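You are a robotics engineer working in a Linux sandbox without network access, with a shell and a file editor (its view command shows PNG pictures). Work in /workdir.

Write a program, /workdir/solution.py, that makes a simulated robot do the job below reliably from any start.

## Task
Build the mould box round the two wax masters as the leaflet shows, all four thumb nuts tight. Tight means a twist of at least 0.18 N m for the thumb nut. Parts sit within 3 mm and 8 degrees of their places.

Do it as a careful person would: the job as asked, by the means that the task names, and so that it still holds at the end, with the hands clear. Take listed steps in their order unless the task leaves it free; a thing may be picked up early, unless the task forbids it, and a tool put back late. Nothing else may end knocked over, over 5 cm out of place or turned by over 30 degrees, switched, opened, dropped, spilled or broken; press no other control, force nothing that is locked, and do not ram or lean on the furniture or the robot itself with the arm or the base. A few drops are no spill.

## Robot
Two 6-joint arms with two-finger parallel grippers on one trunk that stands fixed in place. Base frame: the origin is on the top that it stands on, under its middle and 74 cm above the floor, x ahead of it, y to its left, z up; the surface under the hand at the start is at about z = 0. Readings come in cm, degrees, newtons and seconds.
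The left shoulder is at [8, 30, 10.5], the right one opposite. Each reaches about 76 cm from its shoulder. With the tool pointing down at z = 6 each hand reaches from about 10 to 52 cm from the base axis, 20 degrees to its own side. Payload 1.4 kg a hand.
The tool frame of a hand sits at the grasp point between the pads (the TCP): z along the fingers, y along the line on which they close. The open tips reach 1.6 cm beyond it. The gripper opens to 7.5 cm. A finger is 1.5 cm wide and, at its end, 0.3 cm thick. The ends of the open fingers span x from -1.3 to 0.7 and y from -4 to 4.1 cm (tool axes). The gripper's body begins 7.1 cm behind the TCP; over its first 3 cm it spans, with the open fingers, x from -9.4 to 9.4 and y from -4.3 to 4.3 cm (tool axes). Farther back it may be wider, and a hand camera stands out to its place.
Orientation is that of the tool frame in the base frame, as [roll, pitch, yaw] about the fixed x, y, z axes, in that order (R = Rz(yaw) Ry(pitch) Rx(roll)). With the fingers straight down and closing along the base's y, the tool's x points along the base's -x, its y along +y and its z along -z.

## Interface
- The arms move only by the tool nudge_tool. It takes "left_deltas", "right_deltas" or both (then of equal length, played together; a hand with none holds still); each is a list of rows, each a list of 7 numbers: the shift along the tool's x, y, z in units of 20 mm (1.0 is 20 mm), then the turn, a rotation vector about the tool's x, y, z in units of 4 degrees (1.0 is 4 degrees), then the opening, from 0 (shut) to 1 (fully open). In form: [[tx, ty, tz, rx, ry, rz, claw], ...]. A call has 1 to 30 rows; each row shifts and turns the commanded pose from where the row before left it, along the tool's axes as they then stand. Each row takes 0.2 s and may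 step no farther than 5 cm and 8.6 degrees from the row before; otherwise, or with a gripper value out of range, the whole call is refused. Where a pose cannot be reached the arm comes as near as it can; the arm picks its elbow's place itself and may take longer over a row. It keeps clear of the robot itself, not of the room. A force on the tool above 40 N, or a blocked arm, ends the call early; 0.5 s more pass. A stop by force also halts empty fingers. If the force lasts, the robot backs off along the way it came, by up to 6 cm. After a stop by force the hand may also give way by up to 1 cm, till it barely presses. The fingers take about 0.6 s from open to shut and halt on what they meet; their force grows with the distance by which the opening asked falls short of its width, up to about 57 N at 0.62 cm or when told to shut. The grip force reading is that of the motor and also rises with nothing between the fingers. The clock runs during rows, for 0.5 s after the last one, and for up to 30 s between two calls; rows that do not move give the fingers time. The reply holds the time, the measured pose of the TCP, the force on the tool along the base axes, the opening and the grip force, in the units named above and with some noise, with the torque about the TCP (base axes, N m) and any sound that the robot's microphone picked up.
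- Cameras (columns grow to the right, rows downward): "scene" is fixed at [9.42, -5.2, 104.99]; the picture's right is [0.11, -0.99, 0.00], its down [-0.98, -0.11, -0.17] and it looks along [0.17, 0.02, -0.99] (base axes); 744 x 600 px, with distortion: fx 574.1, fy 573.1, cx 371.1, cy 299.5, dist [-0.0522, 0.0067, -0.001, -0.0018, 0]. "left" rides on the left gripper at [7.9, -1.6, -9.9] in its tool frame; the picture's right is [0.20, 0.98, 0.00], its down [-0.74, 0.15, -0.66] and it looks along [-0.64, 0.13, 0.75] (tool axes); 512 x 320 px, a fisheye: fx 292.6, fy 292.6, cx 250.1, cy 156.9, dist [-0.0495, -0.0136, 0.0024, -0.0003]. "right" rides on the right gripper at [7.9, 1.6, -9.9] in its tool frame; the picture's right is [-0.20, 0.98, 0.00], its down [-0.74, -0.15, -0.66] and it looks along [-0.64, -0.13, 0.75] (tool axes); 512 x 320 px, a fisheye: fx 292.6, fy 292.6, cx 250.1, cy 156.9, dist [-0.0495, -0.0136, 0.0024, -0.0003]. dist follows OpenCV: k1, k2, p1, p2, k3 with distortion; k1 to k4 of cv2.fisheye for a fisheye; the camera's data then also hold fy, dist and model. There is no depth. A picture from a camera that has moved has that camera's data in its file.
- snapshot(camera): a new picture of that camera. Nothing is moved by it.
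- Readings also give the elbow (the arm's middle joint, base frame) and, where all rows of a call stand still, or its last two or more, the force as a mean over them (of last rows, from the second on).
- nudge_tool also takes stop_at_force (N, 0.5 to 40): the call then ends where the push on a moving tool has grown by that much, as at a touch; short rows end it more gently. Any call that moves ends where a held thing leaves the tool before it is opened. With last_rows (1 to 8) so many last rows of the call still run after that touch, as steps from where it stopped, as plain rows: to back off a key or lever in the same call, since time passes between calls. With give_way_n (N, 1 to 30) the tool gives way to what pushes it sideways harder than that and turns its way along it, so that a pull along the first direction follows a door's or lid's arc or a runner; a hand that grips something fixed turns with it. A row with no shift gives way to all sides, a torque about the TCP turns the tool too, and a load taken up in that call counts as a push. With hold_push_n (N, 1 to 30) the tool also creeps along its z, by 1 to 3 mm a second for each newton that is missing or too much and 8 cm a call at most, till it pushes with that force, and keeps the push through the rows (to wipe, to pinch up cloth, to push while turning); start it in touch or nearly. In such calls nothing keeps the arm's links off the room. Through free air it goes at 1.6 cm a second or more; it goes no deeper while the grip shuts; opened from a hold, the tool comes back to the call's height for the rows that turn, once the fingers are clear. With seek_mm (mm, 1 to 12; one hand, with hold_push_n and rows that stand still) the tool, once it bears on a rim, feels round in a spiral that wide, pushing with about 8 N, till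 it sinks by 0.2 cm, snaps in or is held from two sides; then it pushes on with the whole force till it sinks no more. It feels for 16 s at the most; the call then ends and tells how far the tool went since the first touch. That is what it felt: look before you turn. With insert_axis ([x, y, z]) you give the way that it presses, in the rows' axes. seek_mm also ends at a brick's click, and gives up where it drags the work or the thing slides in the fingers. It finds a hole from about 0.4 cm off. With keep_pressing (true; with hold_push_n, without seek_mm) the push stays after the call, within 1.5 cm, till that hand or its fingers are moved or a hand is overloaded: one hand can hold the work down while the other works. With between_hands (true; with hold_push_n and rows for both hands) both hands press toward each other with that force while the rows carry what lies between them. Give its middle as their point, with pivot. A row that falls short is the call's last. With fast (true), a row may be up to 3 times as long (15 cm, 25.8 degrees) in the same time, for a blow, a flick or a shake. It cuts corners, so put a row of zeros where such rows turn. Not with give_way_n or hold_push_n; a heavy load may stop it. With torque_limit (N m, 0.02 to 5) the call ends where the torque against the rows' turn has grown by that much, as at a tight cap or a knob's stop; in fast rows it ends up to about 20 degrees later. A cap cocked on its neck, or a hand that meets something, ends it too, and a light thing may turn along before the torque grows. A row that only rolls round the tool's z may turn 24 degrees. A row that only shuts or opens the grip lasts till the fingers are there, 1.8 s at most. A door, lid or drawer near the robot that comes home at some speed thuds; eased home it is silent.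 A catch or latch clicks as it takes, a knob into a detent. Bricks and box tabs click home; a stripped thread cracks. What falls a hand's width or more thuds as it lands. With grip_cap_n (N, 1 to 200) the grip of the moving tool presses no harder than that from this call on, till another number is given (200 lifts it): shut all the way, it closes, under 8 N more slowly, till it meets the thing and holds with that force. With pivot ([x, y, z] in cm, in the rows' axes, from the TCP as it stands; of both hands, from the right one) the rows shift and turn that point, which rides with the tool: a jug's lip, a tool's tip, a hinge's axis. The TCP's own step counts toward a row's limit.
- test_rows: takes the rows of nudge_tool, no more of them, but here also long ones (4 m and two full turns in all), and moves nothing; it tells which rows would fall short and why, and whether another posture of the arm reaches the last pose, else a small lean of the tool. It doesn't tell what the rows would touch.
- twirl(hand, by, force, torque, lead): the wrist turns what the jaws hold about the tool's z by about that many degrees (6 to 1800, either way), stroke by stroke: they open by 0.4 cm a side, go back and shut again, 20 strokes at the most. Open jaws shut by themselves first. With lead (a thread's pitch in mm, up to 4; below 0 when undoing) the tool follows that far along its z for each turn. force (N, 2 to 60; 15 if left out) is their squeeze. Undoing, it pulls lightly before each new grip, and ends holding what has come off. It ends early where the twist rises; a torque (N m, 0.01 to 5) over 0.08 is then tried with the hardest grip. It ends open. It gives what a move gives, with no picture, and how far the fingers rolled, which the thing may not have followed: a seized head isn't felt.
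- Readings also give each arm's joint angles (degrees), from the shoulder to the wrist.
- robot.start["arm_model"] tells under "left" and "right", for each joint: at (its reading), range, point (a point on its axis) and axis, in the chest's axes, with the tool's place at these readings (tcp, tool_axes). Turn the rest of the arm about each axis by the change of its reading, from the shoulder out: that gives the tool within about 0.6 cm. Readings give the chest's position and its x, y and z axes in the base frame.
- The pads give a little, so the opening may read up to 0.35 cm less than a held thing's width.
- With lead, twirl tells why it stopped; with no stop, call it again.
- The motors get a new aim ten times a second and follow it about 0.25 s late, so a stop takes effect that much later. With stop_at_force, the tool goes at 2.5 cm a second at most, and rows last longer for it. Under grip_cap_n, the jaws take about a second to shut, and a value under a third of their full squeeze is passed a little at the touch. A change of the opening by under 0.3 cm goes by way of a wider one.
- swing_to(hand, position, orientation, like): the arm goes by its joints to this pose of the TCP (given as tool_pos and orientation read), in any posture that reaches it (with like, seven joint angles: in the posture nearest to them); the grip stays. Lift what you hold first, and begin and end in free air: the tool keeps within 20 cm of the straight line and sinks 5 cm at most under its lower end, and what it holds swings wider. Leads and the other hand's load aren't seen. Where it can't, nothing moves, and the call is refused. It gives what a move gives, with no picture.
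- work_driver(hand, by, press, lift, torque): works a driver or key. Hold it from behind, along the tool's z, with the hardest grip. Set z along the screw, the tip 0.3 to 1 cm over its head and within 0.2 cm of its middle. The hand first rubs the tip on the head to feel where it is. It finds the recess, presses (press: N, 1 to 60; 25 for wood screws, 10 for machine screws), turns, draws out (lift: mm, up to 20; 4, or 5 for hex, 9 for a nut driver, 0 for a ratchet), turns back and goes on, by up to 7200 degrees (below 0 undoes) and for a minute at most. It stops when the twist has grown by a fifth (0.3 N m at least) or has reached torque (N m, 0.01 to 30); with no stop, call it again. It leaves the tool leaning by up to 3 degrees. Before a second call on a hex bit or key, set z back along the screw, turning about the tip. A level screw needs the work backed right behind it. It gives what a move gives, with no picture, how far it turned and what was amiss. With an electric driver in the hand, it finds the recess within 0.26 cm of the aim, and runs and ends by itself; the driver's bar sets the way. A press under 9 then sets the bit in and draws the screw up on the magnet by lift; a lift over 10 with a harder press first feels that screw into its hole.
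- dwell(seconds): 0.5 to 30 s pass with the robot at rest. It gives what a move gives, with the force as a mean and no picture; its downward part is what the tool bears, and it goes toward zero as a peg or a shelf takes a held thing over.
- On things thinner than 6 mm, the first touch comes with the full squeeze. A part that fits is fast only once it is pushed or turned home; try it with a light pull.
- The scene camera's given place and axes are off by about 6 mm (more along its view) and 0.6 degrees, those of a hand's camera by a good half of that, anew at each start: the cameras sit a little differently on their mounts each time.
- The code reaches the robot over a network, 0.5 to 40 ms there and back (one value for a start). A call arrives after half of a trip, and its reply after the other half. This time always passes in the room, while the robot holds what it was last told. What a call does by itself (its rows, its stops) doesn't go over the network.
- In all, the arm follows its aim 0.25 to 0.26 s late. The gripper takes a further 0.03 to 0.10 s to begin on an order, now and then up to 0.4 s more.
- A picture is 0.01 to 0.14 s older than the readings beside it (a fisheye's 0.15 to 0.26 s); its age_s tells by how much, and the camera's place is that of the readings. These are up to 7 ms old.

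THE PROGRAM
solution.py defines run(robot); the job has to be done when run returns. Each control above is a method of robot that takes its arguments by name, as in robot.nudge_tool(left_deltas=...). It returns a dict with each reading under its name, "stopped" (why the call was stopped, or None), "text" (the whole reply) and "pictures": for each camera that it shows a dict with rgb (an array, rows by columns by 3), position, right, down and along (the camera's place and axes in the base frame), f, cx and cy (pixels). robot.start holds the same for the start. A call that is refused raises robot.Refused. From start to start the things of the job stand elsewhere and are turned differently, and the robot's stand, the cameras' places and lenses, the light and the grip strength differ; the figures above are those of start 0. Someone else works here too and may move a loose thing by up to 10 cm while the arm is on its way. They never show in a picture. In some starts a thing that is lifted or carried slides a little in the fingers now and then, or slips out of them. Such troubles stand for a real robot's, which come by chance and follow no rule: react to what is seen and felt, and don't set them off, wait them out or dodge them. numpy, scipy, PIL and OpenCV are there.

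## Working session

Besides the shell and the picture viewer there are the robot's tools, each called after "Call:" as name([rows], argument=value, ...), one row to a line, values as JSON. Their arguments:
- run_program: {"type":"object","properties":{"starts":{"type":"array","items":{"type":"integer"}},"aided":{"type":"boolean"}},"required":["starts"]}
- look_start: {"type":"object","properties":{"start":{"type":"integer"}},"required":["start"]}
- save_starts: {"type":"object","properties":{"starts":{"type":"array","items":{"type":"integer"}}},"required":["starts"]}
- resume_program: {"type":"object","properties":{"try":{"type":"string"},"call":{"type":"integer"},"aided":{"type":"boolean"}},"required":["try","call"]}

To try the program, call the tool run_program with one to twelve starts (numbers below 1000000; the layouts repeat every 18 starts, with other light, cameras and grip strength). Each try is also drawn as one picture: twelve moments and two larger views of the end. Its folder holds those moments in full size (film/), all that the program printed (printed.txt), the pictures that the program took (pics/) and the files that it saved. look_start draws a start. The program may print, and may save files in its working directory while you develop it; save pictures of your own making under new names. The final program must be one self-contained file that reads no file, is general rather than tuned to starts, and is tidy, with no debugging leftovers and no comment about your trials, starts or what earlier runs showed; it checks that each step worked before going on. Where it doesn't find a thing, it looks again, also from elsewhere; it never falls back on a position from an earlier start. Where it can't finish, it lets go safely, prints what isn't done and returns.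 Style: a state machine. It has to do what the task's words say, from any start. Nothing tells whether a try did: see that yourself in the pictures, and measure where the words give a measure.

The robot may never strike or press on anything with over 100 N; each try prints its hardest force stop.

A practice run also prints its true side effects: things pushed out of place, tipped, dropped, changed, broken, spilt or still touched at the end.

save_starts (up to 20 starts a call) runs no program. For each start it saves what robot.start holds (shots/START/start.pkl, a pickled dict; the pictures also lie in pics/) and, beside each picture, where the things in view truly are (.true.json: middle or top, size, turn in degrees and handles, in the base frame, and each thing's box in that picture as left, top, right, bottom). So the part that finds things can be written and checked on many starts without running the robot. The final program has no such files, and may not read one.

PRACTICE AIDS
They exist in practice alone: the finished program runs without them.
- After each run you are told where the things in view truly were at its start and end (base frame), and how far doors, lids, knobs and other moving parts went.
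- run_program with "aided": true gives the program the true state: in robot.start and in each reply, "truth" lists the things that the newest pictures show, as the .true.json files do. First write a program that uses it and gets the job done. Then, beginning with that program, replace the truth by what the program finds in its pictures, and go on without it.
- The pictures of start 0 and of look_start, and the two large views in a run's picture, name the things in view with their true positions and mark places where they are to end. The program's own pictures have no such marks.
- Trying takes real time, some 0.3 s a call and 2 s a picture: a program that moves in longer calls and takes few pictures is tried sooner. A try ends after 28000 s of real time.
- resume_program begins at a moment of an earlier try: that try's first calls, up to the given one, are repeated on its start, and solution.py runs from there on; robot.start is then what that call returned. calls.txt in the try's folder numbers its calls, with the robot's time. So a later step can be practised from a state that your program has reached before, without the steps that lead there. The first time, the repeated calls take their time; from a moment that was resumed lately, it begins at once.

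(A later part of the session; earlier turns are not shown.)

Call:
run_program(starts=[12,9,11,13,14,16,17,18,19,24,25,33], aided=true)

```text
start 12: the program ran to its end; ended at 1468 s after 771 calls; force stops 0; side effects: none; picture: runs/026_start12/film.png
truly, at the start (base frame, cm): red master rose middle [16.2, 17.9, 1.3], turned 61.0 degrees; yellow master daisy middle [32.7, 13.6, 1.1], turned 98.0 degrees; grooved post middle [29.6, 22.3, 2.3], turned -133.0 degrees; grooved post middle [42.2, 23.2, 2.3], turned -57.0 degrees; grooved post middle [14.2, 31.5, 2.3], turned 20.0 degrees; grooved post middle [42.4, 29.6, 2.3], turned -134.0 degrees; long amber wall middle [38.7, -18.4, 3.0], turned -63.0 degrees; long amber wall middle [35.0, -20.2, 3.0], turned -63.0 degrees; short amber wall middle [31.2, -22.1, 3.0], turned -63.0 degrees; short amber wall middle [27.5, -24.0, 3.0], turned -63.0 degrees; blue top frame middle [44.5, 7.0, 1.6], turned -88.0 degrees; thumb nut middle [21.6, 32.8, 0.8], turned 127.0 degrees; thumb nut middle [25.0, 16.1, 0.8], turned -25.0 degrees; thumb nut middle [35.6, 31.7, 0.8], turned -111.0 degrees; thumb nut middle [30.4, 37.3, 0.8], turned -155.0 degrees; wall rest middle [33.1, -21.2, 0.9], turned -63.0 degrees
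truly, at the end (base frame, cm): red master rose middle [27.5, 2.1, 2.9], turned -9.0 degrees; yellow master daisy middle [27.5, -3.1, 2.7], turned 83.0 degrees; grooved post middle [31.5, -6.5, 3.8], turned -180.0 degrees; grooved post middle [23.5, 5.5, 3.8], turned -90.0 degrees; grooved post middle [23.5, -6.5, 3.8], turned 179.0 degrees; grooved post middle [31.5, 5.5, 3.8], turned -90.0 degrees; long amber wall middle [31.5, -0.6, 3.8], turned 90.0 degrees; long amber wall middle [23.5, -0.5, 3.8], turned 90.0 degrees; short amber wall middle [27.6, 5.5, 3.8], turned 0.0 degrees; short amber wall middle [27.5, -6.5, 3.8], turned 0.0 degrees; blue top frame middle [27.4, -0.4, 6.5], turned -90.0 degrees; thumb nut middle [23.5, 5.5, 7.7], turned 93.0 degrees; thumb nut middle [31.5, -6.5, 7.7], turned -75.0 degrees; thumb nut middle [31.5, 5.5, 7.7], turned -101.0 degrees; thumb nut middle [23.5, -6.5, 7.7], turned 152.0 degrees; wall rest middle [33.0, -21.2, 0.9], turned -63.0 degrees
The mould box is built and its nuts are tight.
clock 1468 cpu 105 calls 771

start 9: the program ran to its end; ended at 892 s after 520 calls; force stops 0; side effects: none; picture: runs/026_start9/film.png
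truly, at the start (base frame, cm): red master rose middle [20.2, -9.1, 1.3], turned 71.0 degrees; yellow master daisy middle [50.8, -18.8, 1.1], turned -9.0 degrees; grooved post middle [41.9, 18.7, 2.3], turned 88.0 degrees; grooved post middle [47.9, 22.3, 2.3], turned -134.0 degrees; grooved post middle [19.3, 14.2, 2.3], turned -121.0 degrees; grooved post middle [42.1, 41.5, 2.3], turned 74.0 degrees; long amber wall middle [32.2, -27.1, 3.0], turned -114.0 degrees; long amber wall middle [28.4, -25.4, 3.0], turned -114.0 degrees; short amber wall middle [24.6, -23.6, 3.0], turned -114.0 degrees; short amber wall middle [20.7, -21.9, 3.0], turned -114.0 degrees; blue top frame middle [49.0, 4.3, 1.6], turned -106.0 degrees; thumb nut middle [9.2, 14.8, 0.8], turned -99.0 degrees; thumb nut middle [33.1, 20.6, 0.8], turned 132.0 degrees; thumb nut middle [15.3, 33.3, 0.8], turned 74.0 degrees; thumb nut middle [53.0, 39.0, 0.8], turned 3.0 degrees; wall rest middle [26.5, -24.5, 0.9], turned -114.0 degrees
truly, at the end (base frame, cm): red master rose middle [32.5, 7.1, 2.9], turned 95.0 degrees; yellow master daisy middle [32.5, 1.9, 2.7], turned 35.0 degrees; grooved post middle [28.5, 10.5, 3.8], turned 91.0 degrees; grooved post middle [36.5, 10.5, 3.9], turned -90.0 degrees; grooved post middle [28.5, -1.5, 3.9], turned 0.0 degrees; long amber wall middle [36.5, 4.5, 3.8], turned -90.0 degrees; long amber wall middle [28.5, 4.5, 3.8], turned -90.0 degrees; short amber wall middle [32.5, -1.4, 3.8], turned -180.0 degrees; blue top frame middle [32.4, 4.6, 6.5], turned -90.0 degrees; thumb nut middle [9.2, 14.8, 0.8], turned -99.0 degrees; thumb nut middle [28.5, 10.5, 7.7], turned 160.0 degrees; thumb nut middle [15.3, 33.3, 0.8], turned 74.0 degrees; thumb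 nut middle [53.0, 39.0, 0.8], turned 3.0 degrees; mould box plate middle [32.5, 4.5, 4.1], turned -90.0 degrees; frame rest middle [49.0, 4.3, 0.6], turned -106.0 degrees; wall rest middle [26.4, -24.5, 0.9], turned -114.0 degrees
grip: out of reach
approach: out of reach
approach: out of reach
grip: out of reach
grip: out of reach
clock 892 cpu 130 calls 520

start 11: the program ran to its end; ended at 1514 s after 787 calls; force stops 0; side effects: none; picture: runs/026_start11/film.png
truly, at the start (base frame, cm): red master rose middle [36.3, 7.3, 1.3], turned -101.0 degrees; yellow master daisy middle [18.3, -24.4, 1.1], turned -120.0 degrees; grooved post middle [9.7, 14.2, 2.3], turned 44.0 degrees; grooved post middle [30.1, 33.3, 2.3], turned 91.0 degrees; grooved post middle [43.0, 2.2, 2.3], turned 119.0 degrees; grooved post middle [29.2, 18.2, 2.3], turned -12.0 degrees; long amber wall middle [39.8, -30.6, 3.0], turned -78.0 degrees; long amber wall middle [35.7, -31.5, 3.0], turned -78.0 degrees; short amber wall middle [31.6, -32.3, 3.0], turned -78.0 degrees; short amber wall middle [27.4, -33.2, 3.0], turned -78.0 degrees; blue top frame middle [43.0, -12.3, 1.6], turned -92.0 degrees; thumb nut middle [40.2, 23.1, 0.8], turned -171.0 degrees; thumb nut middle [31.3, 26.9, 0.8], turned -16.0 degrees; thumb nut middle [13.8, 6.6, 0.8], turned 24.0 degrees; wall rest middle [33.6, -31.9, 0.9], turned -78.0 degrees; frame rest middle [43.0, -12.3, 0.6], turned -92.0 degrees
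truly, at the end (base frame, cm): red master rose middle [27.5, -7.9, 2.9], turned -105.0 degrees; yellow master daisy middle [27.5, -13.1, 2.7], turned -39.0 degrees; grooved post middle [23.4, -16.4, 3.8], turned 90.0 degrees; grooved post middle [31.5, -4.5, 3.8], turned 0.0 degrees; grooved post middle [31.5, -16.5, 3.8], turned 89.0 degrees; grooved post middle [23.5, -4.4, 3.8], turned -90.0 degrees; long amber wall middle [23.5, -10.4, 3.8], turned 90.0 degrees; long amber wall middle [31.5, -10.5, 3.8], turned 90.0 degrees; short amber wall middle [27.4, -16.4, 3.8], turned 0.0 degrees; short amber wall middle [27.6, -4.4, 3.8], turned 0.0 degrees; blue top frame middle [27.6, -10.4, 6.5], turned -90.0 degrees; thumb nut middle [31.5, -4.5, 7.7], turned -176.0 degrees; thumb nut middle [23.5, -4.5, 7.7], turned -28.0 degrees; thumb nut middle [31.5, -16.5, 7.7], turned -170.0 degrees; thumb nut middle [23.5, -16.5, 7.7], turned 68.0 degrees; wall rest middle [33.5, -31.9, 0.9], turned -78.0 degrees
grip: out of reach
grip: out of reach
approach: out of reach
approach: out of reach
grip: out of reach
The mould box is built and its nuts are tight.
clock 1514 cpu 126 calls 787

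start 13: the program ran to its end; ended at 609 s after 357 calls; force stops 0; side effects: none; picture: runs/026_start13/film.png
truly, at the start (base frame, cm): red master rose middle [34.6, 20.6, 1.3], turned -117.0 degrees; yellow master daisy middle [20.0, 14.7, 1.1], turned 7.0 degrees; grooved post middle [48.3, 31.2, 2.3], turned 180.0 degrees; grooved post middle [63.1, 29.8, 2.3], turned 122.0 degrees; grooved post middle [43.8, 27.9, 2.3], turned 84.0 degrees; grooved post middle [39.8, 41.0, 2.3], turned 175.0 degrees; long amber wall middle [34.6, -22.0, 3.0], turned -73.0 degrees; long amber wall middle [30.5, -23.2, 3.0], turned -73.0 degrees; short amber wall middle [26.5, -24.5, 3.0], turned -73.0 degrees; short amber wall middle [22.5, -25.7, 3.0], turned -73.0 degrees; blue top frame middle [49.3, 5.3, 1.6], turned -99.0 degrees; thumb nut middle [43.9, 34.5, 0.8], turned 64.0 degrees; thumb nut middle [32.0, 45.9, 0.8], turned 94.0 degrees; thumb nut middle [23.0, 26.1, 0.8], turned -140.0 degrees; thumb nut middle [42.3, 16.8, 0.8], turned 0.0 degrees; wall rest middle [28.5, -23.9, 0.9], turned -73.0 degrees
truly, at the end (base frame, cm): red master rose middle [32.5, 7.1, 2.9], turned -145.0 degrees; yellow master daisy middle [32.5, 1.9, 2.7], turned -23.0 degrees; grooved post middle [28.5, 10.5, 3.9], turned -180.0 degrees; grooved post middle [36.5, -1.5, 3.9], turned 179.0 degrees; grooved post middle [28.5, -1.5, 3.9], turned 0.0 degrees; grooved post middle [36.5, 10.5, 3.9], turned -179.0 degrees; long amber wall middle [34.6, -22.0, 3.0], turned -73.0 degrees; long amber wall middle [30.5, -23.2, 3.0], turned -73.0 degrees; short amber wall middle [26.5, -24.5, 3.0], turned -73.0 degrees; short amber wall middle [22.5,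 -25.7, 3.0], turned -73.0 degrees; blue top frame middle [49.3, 5.3, 1.6], turned -99.0 degrees; thumb nut middle [43.9, 34.5, 0.8], turned 64.0 degrees; thumb nut middle [32.0, 45.9, 0.8], turned 94.0 degrees; thumb nut middle [23.0, 26.1, 0.8], turned -140.0 degrees; thumb nut middle [42.3, 16.8, 0.8], turned 0.0 degrees; wall rest middle [28.5, -23.9, 0.9], turned -73.0 degrees
inspect: the post is not in its seat
approach: the post is not where it was
grip: the post is not between the fingers
approach: the post lies otherwise than planned
grip: the post is not between the fingers
Not done: post, long wall, long wall, short wall, short wall, frame, nut, nut, nut, nut
clock 609 cpu 149 calls 357

start 14: the program ran to its end; ended at 1450 s after 725 calls; force stops 0; side effects: none; picture: runs/026_start14/film.png
truly, at the start (base frame, cm): red master rose middle [16.4, -3.3, 1.3], turned -79.0 degrees; yellow master daisy middle [20.8, -13.8, 1.1], turned 31.0 degrees; grooved post middle [16.5, 3.6, 2.3], turned -86.0 degrees; grooved post middle [29.6, 13.6, 2.3], turned -45.0 degrees; grooved post middle [45.7, 26.6, 2.3], turned 112.0 degrees; grooved post middle [22.1, 29.5, 2.3], turned 20.0 degrees; long amber wall middle [43.4, -18.9, 3.0], turned -80.0 degrees; long amber wall middle [39.2, -19.6, 3.0], turned -80.0 degrees; short amber wall middle [35.1, -20.3, 3.0], turned -80.0 degrees; short amber wall middle [30.9, -21.0, 3.0], turned -80.0 degrees; blue top frame middle [47.8, 0.1, 1.6], turned -84.0 degrees; thumb nut middle [27.3, 30.4, 0.8], turned 79.0 degrees; thumb nut middle [37.7, 30.5, 0.8], turned 14.0 degrees; thumb nut middle [7.1, 8.7, 0.8], turned -87.0 degrees; thumb nut middle [47.8, 20.3, 0.8], turned 5.0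 degrees; wall rest middle [37.1, -20.0, 0.9], turned -80.0 degrees
truly, at the end (base frame, cm): red master rose middle [32.5, 2.1, 2.9], turned -49.0 degrees; yellow master daisy middle [32.5, -3.1, 2.7], turned 59.0 degrees; grooved post middle [36.5, -6.5, 3.8], turned -179.0 degrees; grooved post middle [28.5, -6.5, 3.8], turned -90.0 degrees; grooved post middle [28.5, 5.5, 3.8], turned -1.0 degrees; grooved post middle [36.5, 5.5, 3.8], turned 90.0 degrees; long amber wall middle [36.5, -0.5, 3.8], turned -90.0 degrees; long amber wall middle [28.5, -0.5, 3.8], turned -90.0 degrees; short amber wall middle [32.6, 5.4, 3.8], turned 180.0 degrees; short amber wall middle [32.5, -6.5, 3.8], turned -180.0 degrees; blue top frame middle [32.5, -0.4, 6.5], turned -90.0 degrees; thumb nut middle [28.5, 5.5, 7.7], turned 112.0 degrees; thumb nut middle [36.5, 5.5, 7.7], turned 26.0 degrees; thumb nut middle [36.5, -6.5, 7.7], turned -106.0 degrees; thumb nut middle [28.5, -6.5, 7.7], turned -7.0 degrees; wall rest middle [37.1, -20.0, 0.9], turned -80.0 degrees
The mould box is built and its nuts are tight.
clock 1450 cpu 111 calls 725

start 16: the program ran to its end; ended at 578 s after 327 calls; force stops 0; side effects: none; picture: runs/026_start16/film.png
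truly, at the start (base frame, cm): red master rose middle [12.6, -1.6, 1.3], turned -49.0 degrees; grooved post middle [52.0, 21.8, 2.3], turned -126.0 degrees; grooved post middle [17.9, 38.2, 2.3], turned 25.0 degrees; grooved post middle [29.1, 36.6, 2.3], turned -81.0 degrees; grooved post middle [44.6, 38.9, 2.3], turned 164.0 degrees; long amber wall middle [50.6, -27.2, 3.0], turned -112.0 degrees; long amber wall middle [46.7, -25.6, 3.0], turned -112.0 degrees; short amber wall middle [42.8, -24.1, 3.0], turned -112.0 degrees; short amber wall middle [38.9, -22.5, 3.0], turned -112.0 degrees; blue top frame middle [47.9, -2.8, 1.6], turned -101.0 degrees; thumb nut middle [45.3, 25.8, 0.8], turned -155.0 degrees; thumb nut middle [27.5, 22.4, 0.8], turned 163.0 degrees; thumb nut middle [40.3, 23.0, 0.8], turned 157.0 degrees; thumb nut middle [26.8, 30.0, 0.8], turned -100.0 degrees; wall rest middle [44.8, -24.9, 0.9], turned -112.0 degrees; mould box plate middle [32.5, 4.5, 4.1], turned -90.0 degrees
truly, at the end (base frame, cm): red master rose middle [32.5, 7.1, 2.9], turned -17.0 degrees; yellow master daisy middle [32.5, 1.9, 2.7], turned 43.0 degrees; grooved post middle [52.0, 21.8, 2.3], turned -126.0 degrees; grooved post middle [28.5, -1.5, 3.9], turned -178.0 degrees; grooved post middle [36.5, 10.5, 3.9], turned -90.0 degrees; grooved post middle [28.5, 10.5, 3.9], turned -180.0 degrees; long amber wall middle [50.6, -27.2, 3.0], turned -112.0 degrees; long amber wall middle [46.7, -25.6, 3.0], turned -112.0 degrees; short amber wall middle [42.8, -24.1, 3.0], turned -112.0 degrees; short amber wall middle [38.9, -22.5, 3.0], turned -112.0 degrees; blue top frame middle [47.9, -2.8, 1.6], turned -101.0 degrees; thumb nut middle [45.3, 25.8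, 0.8], turned -155.0 degrees; thumb nut middle [27.5, 22.4, 0.8], turned 163.0 degrees; thumb nut middle [40.3, 23.0, 0.8], turned 157.0 degrees; thumb nut middle [26.8, 30.0, 0.8], turned -100.0 degrees; wall rest middle [44.8, -24.9, 0.9], turned -112.0 degrees
Not done: post, long wall, long wall, short wall, short wall, frame, nut, nut, nut, nut
clock 578 cpu 54 calls 327

start 17: the program ran to its end; ended at 1449 s after 757 calls; force stops 0; side effects: none; picture: runs/026_start17/film.png
truly, at the start (base frame, cm): red master rose middle [26.7, -19.6, 1.3], turned -40.0 degrees; yellow master daisy middle [14.0, -23.1, 1.1], turned 167.0 degrees; grooved post middle [42.2, -21.1, 2.3], turned -113.0 degrees; grooved post middle [30.8, 9.2, 2.3], turned -180.0 degrees; grooved post middle [20.6, 5.7, 2.3], turned -99.0 degrees; grooved post middle [15.4, 9.8, 2.3], turned -71.0 degrees; long amber wall middle [41.3, -34.4, 3.0], turned -91.0 degrees; long amber wall middle [37.1, -34.4, 3.0], turned -91.0 degrees; short amber wall middle [32.9, -34.3, 3.0], turned -91.0 degrees; short amber wall middle [28.7, -34.3, 3.0], turned -91.0 degrees; blue top frame middle [48.3, -6.8, 1.6], turned -92.0 degrees; thumb nut middle [23.9, 29.5, 0.8], turned 87.0 degrees; thumb nut middle [36.4, 34.2, 0.8], turned -21.0 degrees; thumb nut middle [38.3, 9.2, 0.8], turned -147.0 degrees; thumb nut middle [28.9, 24.7, 0.8], turned -5.0 degrees; wall rest middle [35.0, -34.4, 0.9], turned -91.0 degrees
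truly, at the end (base frame, cm): red master rose middle [32.5, -2.9, 2.9], turned -14.0 degrees; yellow master daisy middle [32.5, -8.1, 2.7], turned 135.0 degrees; grooved post middle [28.5, 0.5, 3.8], turned -1.0 degrees; grooved post middle [36.5, 0.5, 3.8], turned 90.0 degrees; grooved post middle [28.4, -11.5, 3.8], turned 180.0 degrees; grooved post middle [36.5, -11.5, 3.8], turned 180.0 degrees; long amber wall middle [28.4, -5.4, 3.8], turned 90.0 degrees; long amber wall middle [36.5, -5.4, 3.8], turned 90.0 degrees; short amber wall middle [32.6, 0.5, 3.8], turned 0.0 degrees; short amber wall middle [32.5, -11.5, 3.8], turned 0.0 degrees; blue top frame middle [32.4, -5.5, 6.5], turned -90.0 degrees; thumb nut middle [28.5, 0.5, 7.7], turned 67.0 degrees; thumb nut middle [36.5, 0.5, 7.7], turned -43.0 degrees; thumb nut middle [28.5, -11.5, 7.7], turned 175.0 degrees; thumb nut middle [36.5, -11.5, 7.7], turned -2.0 degrees; wall rest middle [35.1, -34.4, 0.9], turned -91.0 degrees
The mould box is built and its nuts are tight.
clock 1449 cpu 114 calls 757

start 18: the program ran to its end; ended at 1549 s after 824 calls; force stops 0; side effects: none; picture: runs/026_start18/film.png
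truly, at the start (base frame, cm): red master rose middle [17.4, -8.1, 1.3], turned -2.0 degrees; yellow master daisy middle [12.5, -15.7, 1.1], turned 34.0 degrees; grooved post middle [17.3, 9.1, 2.3], turned -145.0 degrees; grooved post middle [45.5, 30.2, 2.3], turned -26.0 degrees; grooved post middle [21.4, 17.2, 2.3], turned 58.0 degrees; grooved post middle [33.0, 22.6, 2.3], turned 36.0 degrees; long amber wall middle [49.4, -28.6, 3.0], turned -95.0 degrees; long amber wall middle [45.2, -28.2, 3.0], turned -95.0 degrees; short amber wall middle [41.0, -27.8, 3.0], turned -95.0 degrees; short amber wall middle [36.8, -27.4, 3.0], turned -95.0 degrees; blue top frame middle [48.6, 5.7, 1.6], turned -89.0 degrees; thumb nut middle [25.0, 30.7, 0.8], turned 26.0 degrees; thumb nut middle [14.0, 21.5, 0.8], turned 131.0 degrees; thumb nut middle [28.6, 7.4, 0.8], turned -34.0 degrees; thumb nut middle [32.4, 14.2, 0.8], turned -156.0 degrees; wall rest middle [43.1, -28.0, 0.9], turned -95.0 degrees
truly, at the end (base frame, cm): red master rose middle [32.5, -2.9, 2.9], turned 21.0 degrees; yellow master daisy middle [32.5, -8.1, 2.7], turned 65.0 degrees; grooved post middle [28.5, -11.5, 3.8], turned 179.0 degrees; grooved post middle [36.5, 0.5, 3.8], turned 0.0 degrees; grooved post middle [36.5, -11.5, 3.8], turned 1.0 degrees; grooved post middle [28.5, 0.5, 3.8], turned 0.0 degrees; long amber wall middle [28.5, -5.5, 3.8], turned 90.0 degrees; long amber wall middle [36.5, -5.5, 3.8], turned -90.0 degrees; short amber wall middle [32.6, 0.5, 3.8], turned 180.0 degrees; short amber wall middle [32.5, -11.6, 3.8], turned 180.0 degrees; blue top frame middle [32.4, -5.5, 6.5], turned -90.0 degrees; thumb nut middle [28.5, 0.5, 7.7], turned 34.0 degrees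; thumb nut middle [36.5, -11.5, 7.7], turned -133.0 degrees; thumb nut middle [28.5, -11.5, 7.7], turned -11.0 degrees; thumb nut middle [36.5, 0.5, 7.7], turned -135.0 degrees; wall rest middle [43.1, -28.0, 0.9], turned -95.0 degrees
carry: there is no free way
carry: there is no free way
set_down: out of reach
approach: the nut is not where it was
grip: out of reach
The mould box is built and its nuts are tight.
clock 1549 cpu 126 calls 824

start 19: the program ran to its end; ended at 1581 s after 848 calls; force stops 0; side effects: none; picture: runs/026_start19/film.png
truly, at the start (base frame, cm): red master rose middle [16.5, -25.2, 1.3], turned -134.0 degrees; yellow master daisy middle [10.3, -7.2, 1.1], turned -100.0 degrees; grooved post middle [48.8, -1.4, 2.3], turned 37.0 degrees; grooved post middle [19.3, 17.1, 2.3], turned 15.0 degrees; grooved post middle [44.1, -3.2, 2.3], turned -175.0 degrees; grooved post middle [8.2, 5.5, 2.3], turned 21.0 degrees; long amber wall middle [34.9, -47.3, 3.0], turned -114.0 degrees; long amber wall middle [31.1, -45.6, 3.0], turned -114.0 degrees; short amber wall middle [27.2, -43.9, 3.0], turned -114.0 degrees; short amber wall middle [23.4, -42.2, 3.0], turned -114.0 degrees; blue top frame middle [47.6, -20.5, 1.6], turned -89.0 degrees; thumb nut middle [52.8, 14.7, 0.8], turned 5.0 degrees; thumb nut middle [32.3, 3.5, 0.8], turned -101.0 degrees; thumb nut middle [31.6, 16.2, 0.8], turned 116.0 degrees; wall rest middle [29.2, -44.7, 0.9], turned -114.0 degrees; leaflet middle [65.7, -5.2, 14.0], turned -93.0 degrees
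truly, at the end (base frame, cm): red master rose middle [32.5, -12.9, 2.9], turned -80.0 degrees; yellow master daisy middle [32.5, -18.1, 2.7], turned -134.0 degrees; grooved post middle [36.5, -21.5, 3.8], turned 0.0 degrees; grooved post middle [36.5, -9.5, 3.8], turned -90.0 degrees; grooved post middle [28.5, -9.5, 3.8], turned 179.0 degrees; grooved post middle [28.4, -21.5, 3.8], turned -90.0 degrees; long amber wall middle [36.5, -15.5, 3.8], turned 90.0 degrees; long amber wall middle [28.5, -15.5, 3.8], turned 90.0 degrees; short amber wall middle [32.5, -21.5, 3.8], turned 1.0 degrees; short amber wall middle [32.5, -9.6, 3.8], turned 0.0 degrees; blue top frame middle [32.4, -15.5, 6.5], turned -90.0 degrees; thumb nut middle [36.5, -21.5, 7.7], turned 143.0 degrees; thumb nut middle [28.5, -9.5, 7.7], turned -9.0 degrees; thumb nut middle [28.5, -21.5, 7.7], turned -71.0 degrees; thumb nut middle [36.5, -9.5, 7.7], turned 138.0 degrees; wall rest middle [29.1, -44.7, 0.9], turned -114.0 degrees
calibrate: the plate does not show well
approach: the post is not where it was
approach: the nut is not where it was
The mould box is built and its nuts are tight.
clock 1581 cpu 128 calls 848

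start 24: the program ran to its end; ended at 1537 s after 808 calls; force stops 0; side effects: none; picture: runs/026_start24/film.png
truly, at the start (base frame, cm): red master rose middle [45.3, 10.7, 1.3], turned 82.0 degrees; yellow master daisy middle [35.2, 18.3, 1.1], turned -25.0 degrees; grooved post middle [12.7, -2.1, 2.3], turned -62.0 degrees; grooved post middle [22.2, 14.5, 2.3], turned 43.0 degrees; grooved post middle [52.2, -11.7, 2.3], turned -147.0 degrees; grooved post middle [48.0, 17.6, 2.3], turned -128.0 degrees; long amber wall middle [42.7, -18.4, 3.0], turned -62.0 degrees; long amber wall middle [39.0, -20.4, 3.0], turned -62.0 degrees; short amber wall middle [35.3, -22.4, 3.0], turned -62.0 degrees; short amber wall middle [31.6, -24.4, 3.0], turned -62.0 degrees; blue top frame middle [48.7, -0.5, 1.6], turned -89.0 degrees; thumb nut middle [19.4, 1.5, 0.8], turned -112.0 degrees; thumb nut middle [41.6, 19.6, 0.8], turned -42.0 degrees; thumb nut middle [52.8, 16.1, 0.8], turned 115.0 degrees; thumb nut middle [51.7, 38.3, 0.8], turned -108.0 degrees; wall rest middle [37.1, -21.4, 0.9], turned -62.0 degrees
truly, at the end (base frame, cm): red master rose middle [32.4, 2.1, 2.9], turned 97.0 degrees; yellow master daisy middle [32.5, -3.1, 2.7], turned -41.0 degrees; grooved post middle [28.5, 5.6, 3.8], turned -90.0 degrees; grooved post middle [36.5, 5.5, 3.8], turned 90.0 degrees; grooved post middle [36.5, -6.5, 3.8], turned 179.0 degrees; grooved post middle [28.4, -6.5, 3.8], turned -180.0 degrees; long amber wall middle [36.5, -0.5, 3.8], turned 90.0 degrees; long amber wall middle [28.5, -0.4, 3.8], turned 90.0 degrees; short amber wall middle [32.5, 5.6, 3.8], turned 0.0 degrees; short amber wall middle [32.5, -6.5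, 3.8], turned 0.0 degrees; blue top frame middle [32.5, -0.4, 6.5], turned -90.0 degrees; thumb nut middle [28.5, -6.5, 7.7], turned -60.0 degrees; thumb nut middle [28.5, 5.5, 7.7], turned 6.0 degrees; thumb nut middle [36.5, -6.5, 7.7], turned 108.0 degrees; thumb nut middle [36.5, 5.5, 7.7], turned -94.0 degrees; wall rest middle [37.1, -21.4, 0.9], turned -62.0 degrees
lift: stopped in row 10 (left hand): the held thing left the tool; the comma
carry: there is no free way
carry: there is no free way
carry: there is no free way
carry: there is no free way
The mould box is built and its nuts are tight.
clock 1537 cpu 127 calls 808

start 25: the program ran to its end; ended at 1508 s after 791 calls; force stops 0; side effects: none; picture: runs/026_start25/film.png
truly, at the start (base frame, cm): red master rose middle [42.2, 18.5, 1.3], turned 42.0 degrees; yellow master daisy middle [35.5, -29.1, 1.1], turned -105.0 degrees; grooved post middle [41.5, 31.8, 2.3], turned -43.0 degrees; grooved post middle [11.4, -12.2, 2.3], turned 29.0 degrees; grooved post middle [6.7, 7.4, 2.3], turned 164.0 degrees; grooved post middle [25.8, 3.4, 2.3], turned 101.0 degrees; long amber wall middle [37.2, -43.1, 3.0], turned -101.0 degrees; long amber wall middle [33.1, -42.3, 3.0], turned -101.0 degrees; short amber wall middle [28.9, -41.4, 3.0], turned -101.0 degrees; short amber wall middle [24.8, -40.6, 3.0], turned -101.0 degrees; blue top frame middle [43.2, -12.3, 1.6], turned -88.0 degrees; thumb nut middle [5.9, 13.9, 0.8], turned 23.0 degrees; thumb nut middle [36.4, 16.2, 0.8], turned -177.0 degrees; thumb nut middle [36.2, 5.4, 0.8], turned 0.0 degrees; thumb nut middle [19.4, 18.7, 0.8], turned -179.0 degrees; wall rest middle [31.0, -41.9, 0.9], turned -101.0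 degrees
truly, at the end (base frame, cm): red master rose middle [27.5, -7.9, 2.9], turned -5.0 degrees; yellow master daisy middle [27.5, -13.1, 2.7], turned -44.0 degrees; grooved post middle [23.5, -4.5, 3.8], turned 179.0 degrees; grooved post middle [31.5, -16.5, 3.8], turned 0.0 degrees; grooved post middle [23.5, -16.5, 3.8], turned 178.0 degrees; grooved post middle [31.5, -4.5, 3.8], turned 0.0 degrees; long amber wall middle [31.5, -10.4, 3.8], turned 90.0 degrees; long amber wall middle [23.5, -10.4, 3.8], turned 90.0 degrees; short amber wall middle [27.5, -16.5, 3.8], turned 0.0 degrees; short amber wall middle [27.6, -4.5, 3.8], turned 1.0 degrees; blue top frame middle [27.4, -10.6, 6.5], turned -90.0 degrees; thumb nut middle [31.5, -4.5, 7.7], turned 22.0 degrees; thumb nut middle [23.5, -4.5, 7.7], turned -157.0 degrees; thumb nut middle [31.5, -16.5, 7.7], turned -6.0 degrees; thumb nut middle [23.5, -16.5, 7.7], turned 118.0 degrees; wall rest middle [31.0, -41.8, 0.9], turned -101.0 degrees
approach: the nut is not where it was
The mould box is built and its nuts are tight.
clock 1508 cpu 118 calls 791

start 33: the program ran to its end; ended at 1476 s after 783 calls; force stops 0; side effects: none; picture: runs/026_start33/film.png
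truly, at the start (base frame, cm): red master rose middle [14.8, -2.7, 1.3], turned 107.0 degrees; yellow master daisy middle [29.1, 14.7, 1.1], turned -159.0 degrees; grooved post middle [32.4, -12.8, 2.3], turned -105.0 degrees; grooved post middle [39.4, 29.0, 2.3], turned -25.0 degrees; grooved post middle [47.1, 16.4, 2.3], turned -72.0 degrees; long amber wall middle [56.2, -25.9, 3.0], turned -96.0 degrees; long amber wall middle [52.0, -25.5, 3.0], turned -96.0 degrees; short amber wall middle [47.8, -25.0, 3.0], turned -96.0 degrees; short amber wall middle [43.7, -24.6, 3.0], turned -96.0 degrees; blue top frame middle [49.0, -0.5, 1.6], turned -106.0 degrees; thumb nut middle [29.9, 20.4, 0.8], turned 41.0 degrees; thumb nut middle [35.5, 12.2, 0.8], turned -154.0 degrees; thumb nut middle [51.4, 38.3, 0.8], turned -131.0 degrees; thumb nut middle [36.3, 35.0, 0.8], turned -42.0 degrees; wall rest middle [49.9, -25.3, 0.9], turned -96.0 degrees; mould box plate middle [32.5, -0.5, 4.1], turned -90.0 degrees
truly, at the end (base frame, cm): red master rose middle [32.5, 2.1, 2.9], turned 142.0 degrees; yellow master daisy middle [32.5, -3.1, 2.7], turned -174.0 degrees; grooved post middle [36.5, -6.5, 3.8], turned -90.0 degrees; grooved post middle [28.5, -6.5, 3.8], turned -90.0 degrees; grooved post middle [36.5, 5.5, 3.8], turned -89.0 degrees; grooved post middle [28.5, 5.5, 3.8], turned -180.0 degrees; long amber wall middle [36.5, -0.6, 3.8], turned -90.0 degrees; long amber wall middle [28.5, -0.5, 3.8], turned -90.0 degrees; short amber wall middle [32.6, 5.5, 3.8], turned 179.0 degrees; short amber wall middle [32.5, -6.5, 3.8], turned 179.0 degrees; blue top frame middle [32.4, -0.5, 6.5], turned -90.0 degrees; thumb nut middle [36.5, -6.5, 7.7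], turned 63.0 degrees; thumb nut middle [28.5, -6.5, 7.7], turned 164.0 degrees; thumb nut middle [36.5, 5.5, 7.7], turned -132.0 degrees; thumb nut middle [28.5, 5.5, 7.7], turned -9.0 degrees; wall rest middle [49.9, -25.3, 0.9], turned -96.0 degrees
The mould box is built and its nuts are tight.
clock 1476 cpu 115 calls 783
```

```bash
cd /workdir/dev; ls; wc -l src/*; cat build.py; ls /workdir/runs | tail -30
```

```text
__pycache__
a1.py
a2.py
a3.py
a4.py
a5.py
a6.py
a7.py
a8.py
a9.py
b1.py
b2.py
b3.py
b4.py
b5.py
b6.py
b7.py
b8.py
build.py
c1.py
c2.py
c3.py
c4.py
c5.py
c6.py
cal.pkl
common.py
d1.py
d2.py
d3.py
d4.py
d5.py
d6.py
d7.py
d8.py
d9.py
dry.py
e1.py
e2.py
e3.py
ed.py
exp.py
f1.py
f2.py
f3.py
f4.py
f5.py
f6.py
g1.py
g2.py
g3.py
g4.py
harness.py
k0.py
kin.py
lib.py
o1.txt
o2.txt
p0.py
rec.py
sl.py
sl2.py
sl3.py
src
tr.py
vis0.py
xlib.py
  181 src/p1_geometry.py
  241 src/p2_view.py
  157 src/p3_models.py
  290 src/p4_arm.py
  218 src/p5_plan.py
  154 src/p6_find.py
  181 src/p7_job.py
  621 src/p8_job.py
 2043 total
import glob,sys
s=''.join(open(f).read() for f in sorted(glob.glob('/workdir/dev/src/p*.py')))
if len(sys.argv)>1 and sys.argv[1]=='dev':
    res=sys.argv[2] if len(sys.argv)>2 else 'None'
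    s+="\n\ndef run(robot):\n    import sys; sys.path.insert(0,'/workdir/dev'); import harness; cv2.setNumThreads(1)\n    harness.watch(globals(),robot,%s)\n"%res
else: s=''.join(l for l in s.splitlines(True) if not l.rstrip().endswith('# dev'))
open('/workdir/solution.py','w').write(s)
022_start5
022_start6
022_start7
022_start8
022_start9
023_start0
023_start15
023_start3
023_start7
024_start1
024_start10
024_start2
024_start3
024_start4
024_start5
024_start6
024_start8
025_start12
026_start11
026_start12
026_start13
026_start14
026_start16
026_start17
026_start18
026_start19
026_start24
026_start25
026_start33
026_start9
```

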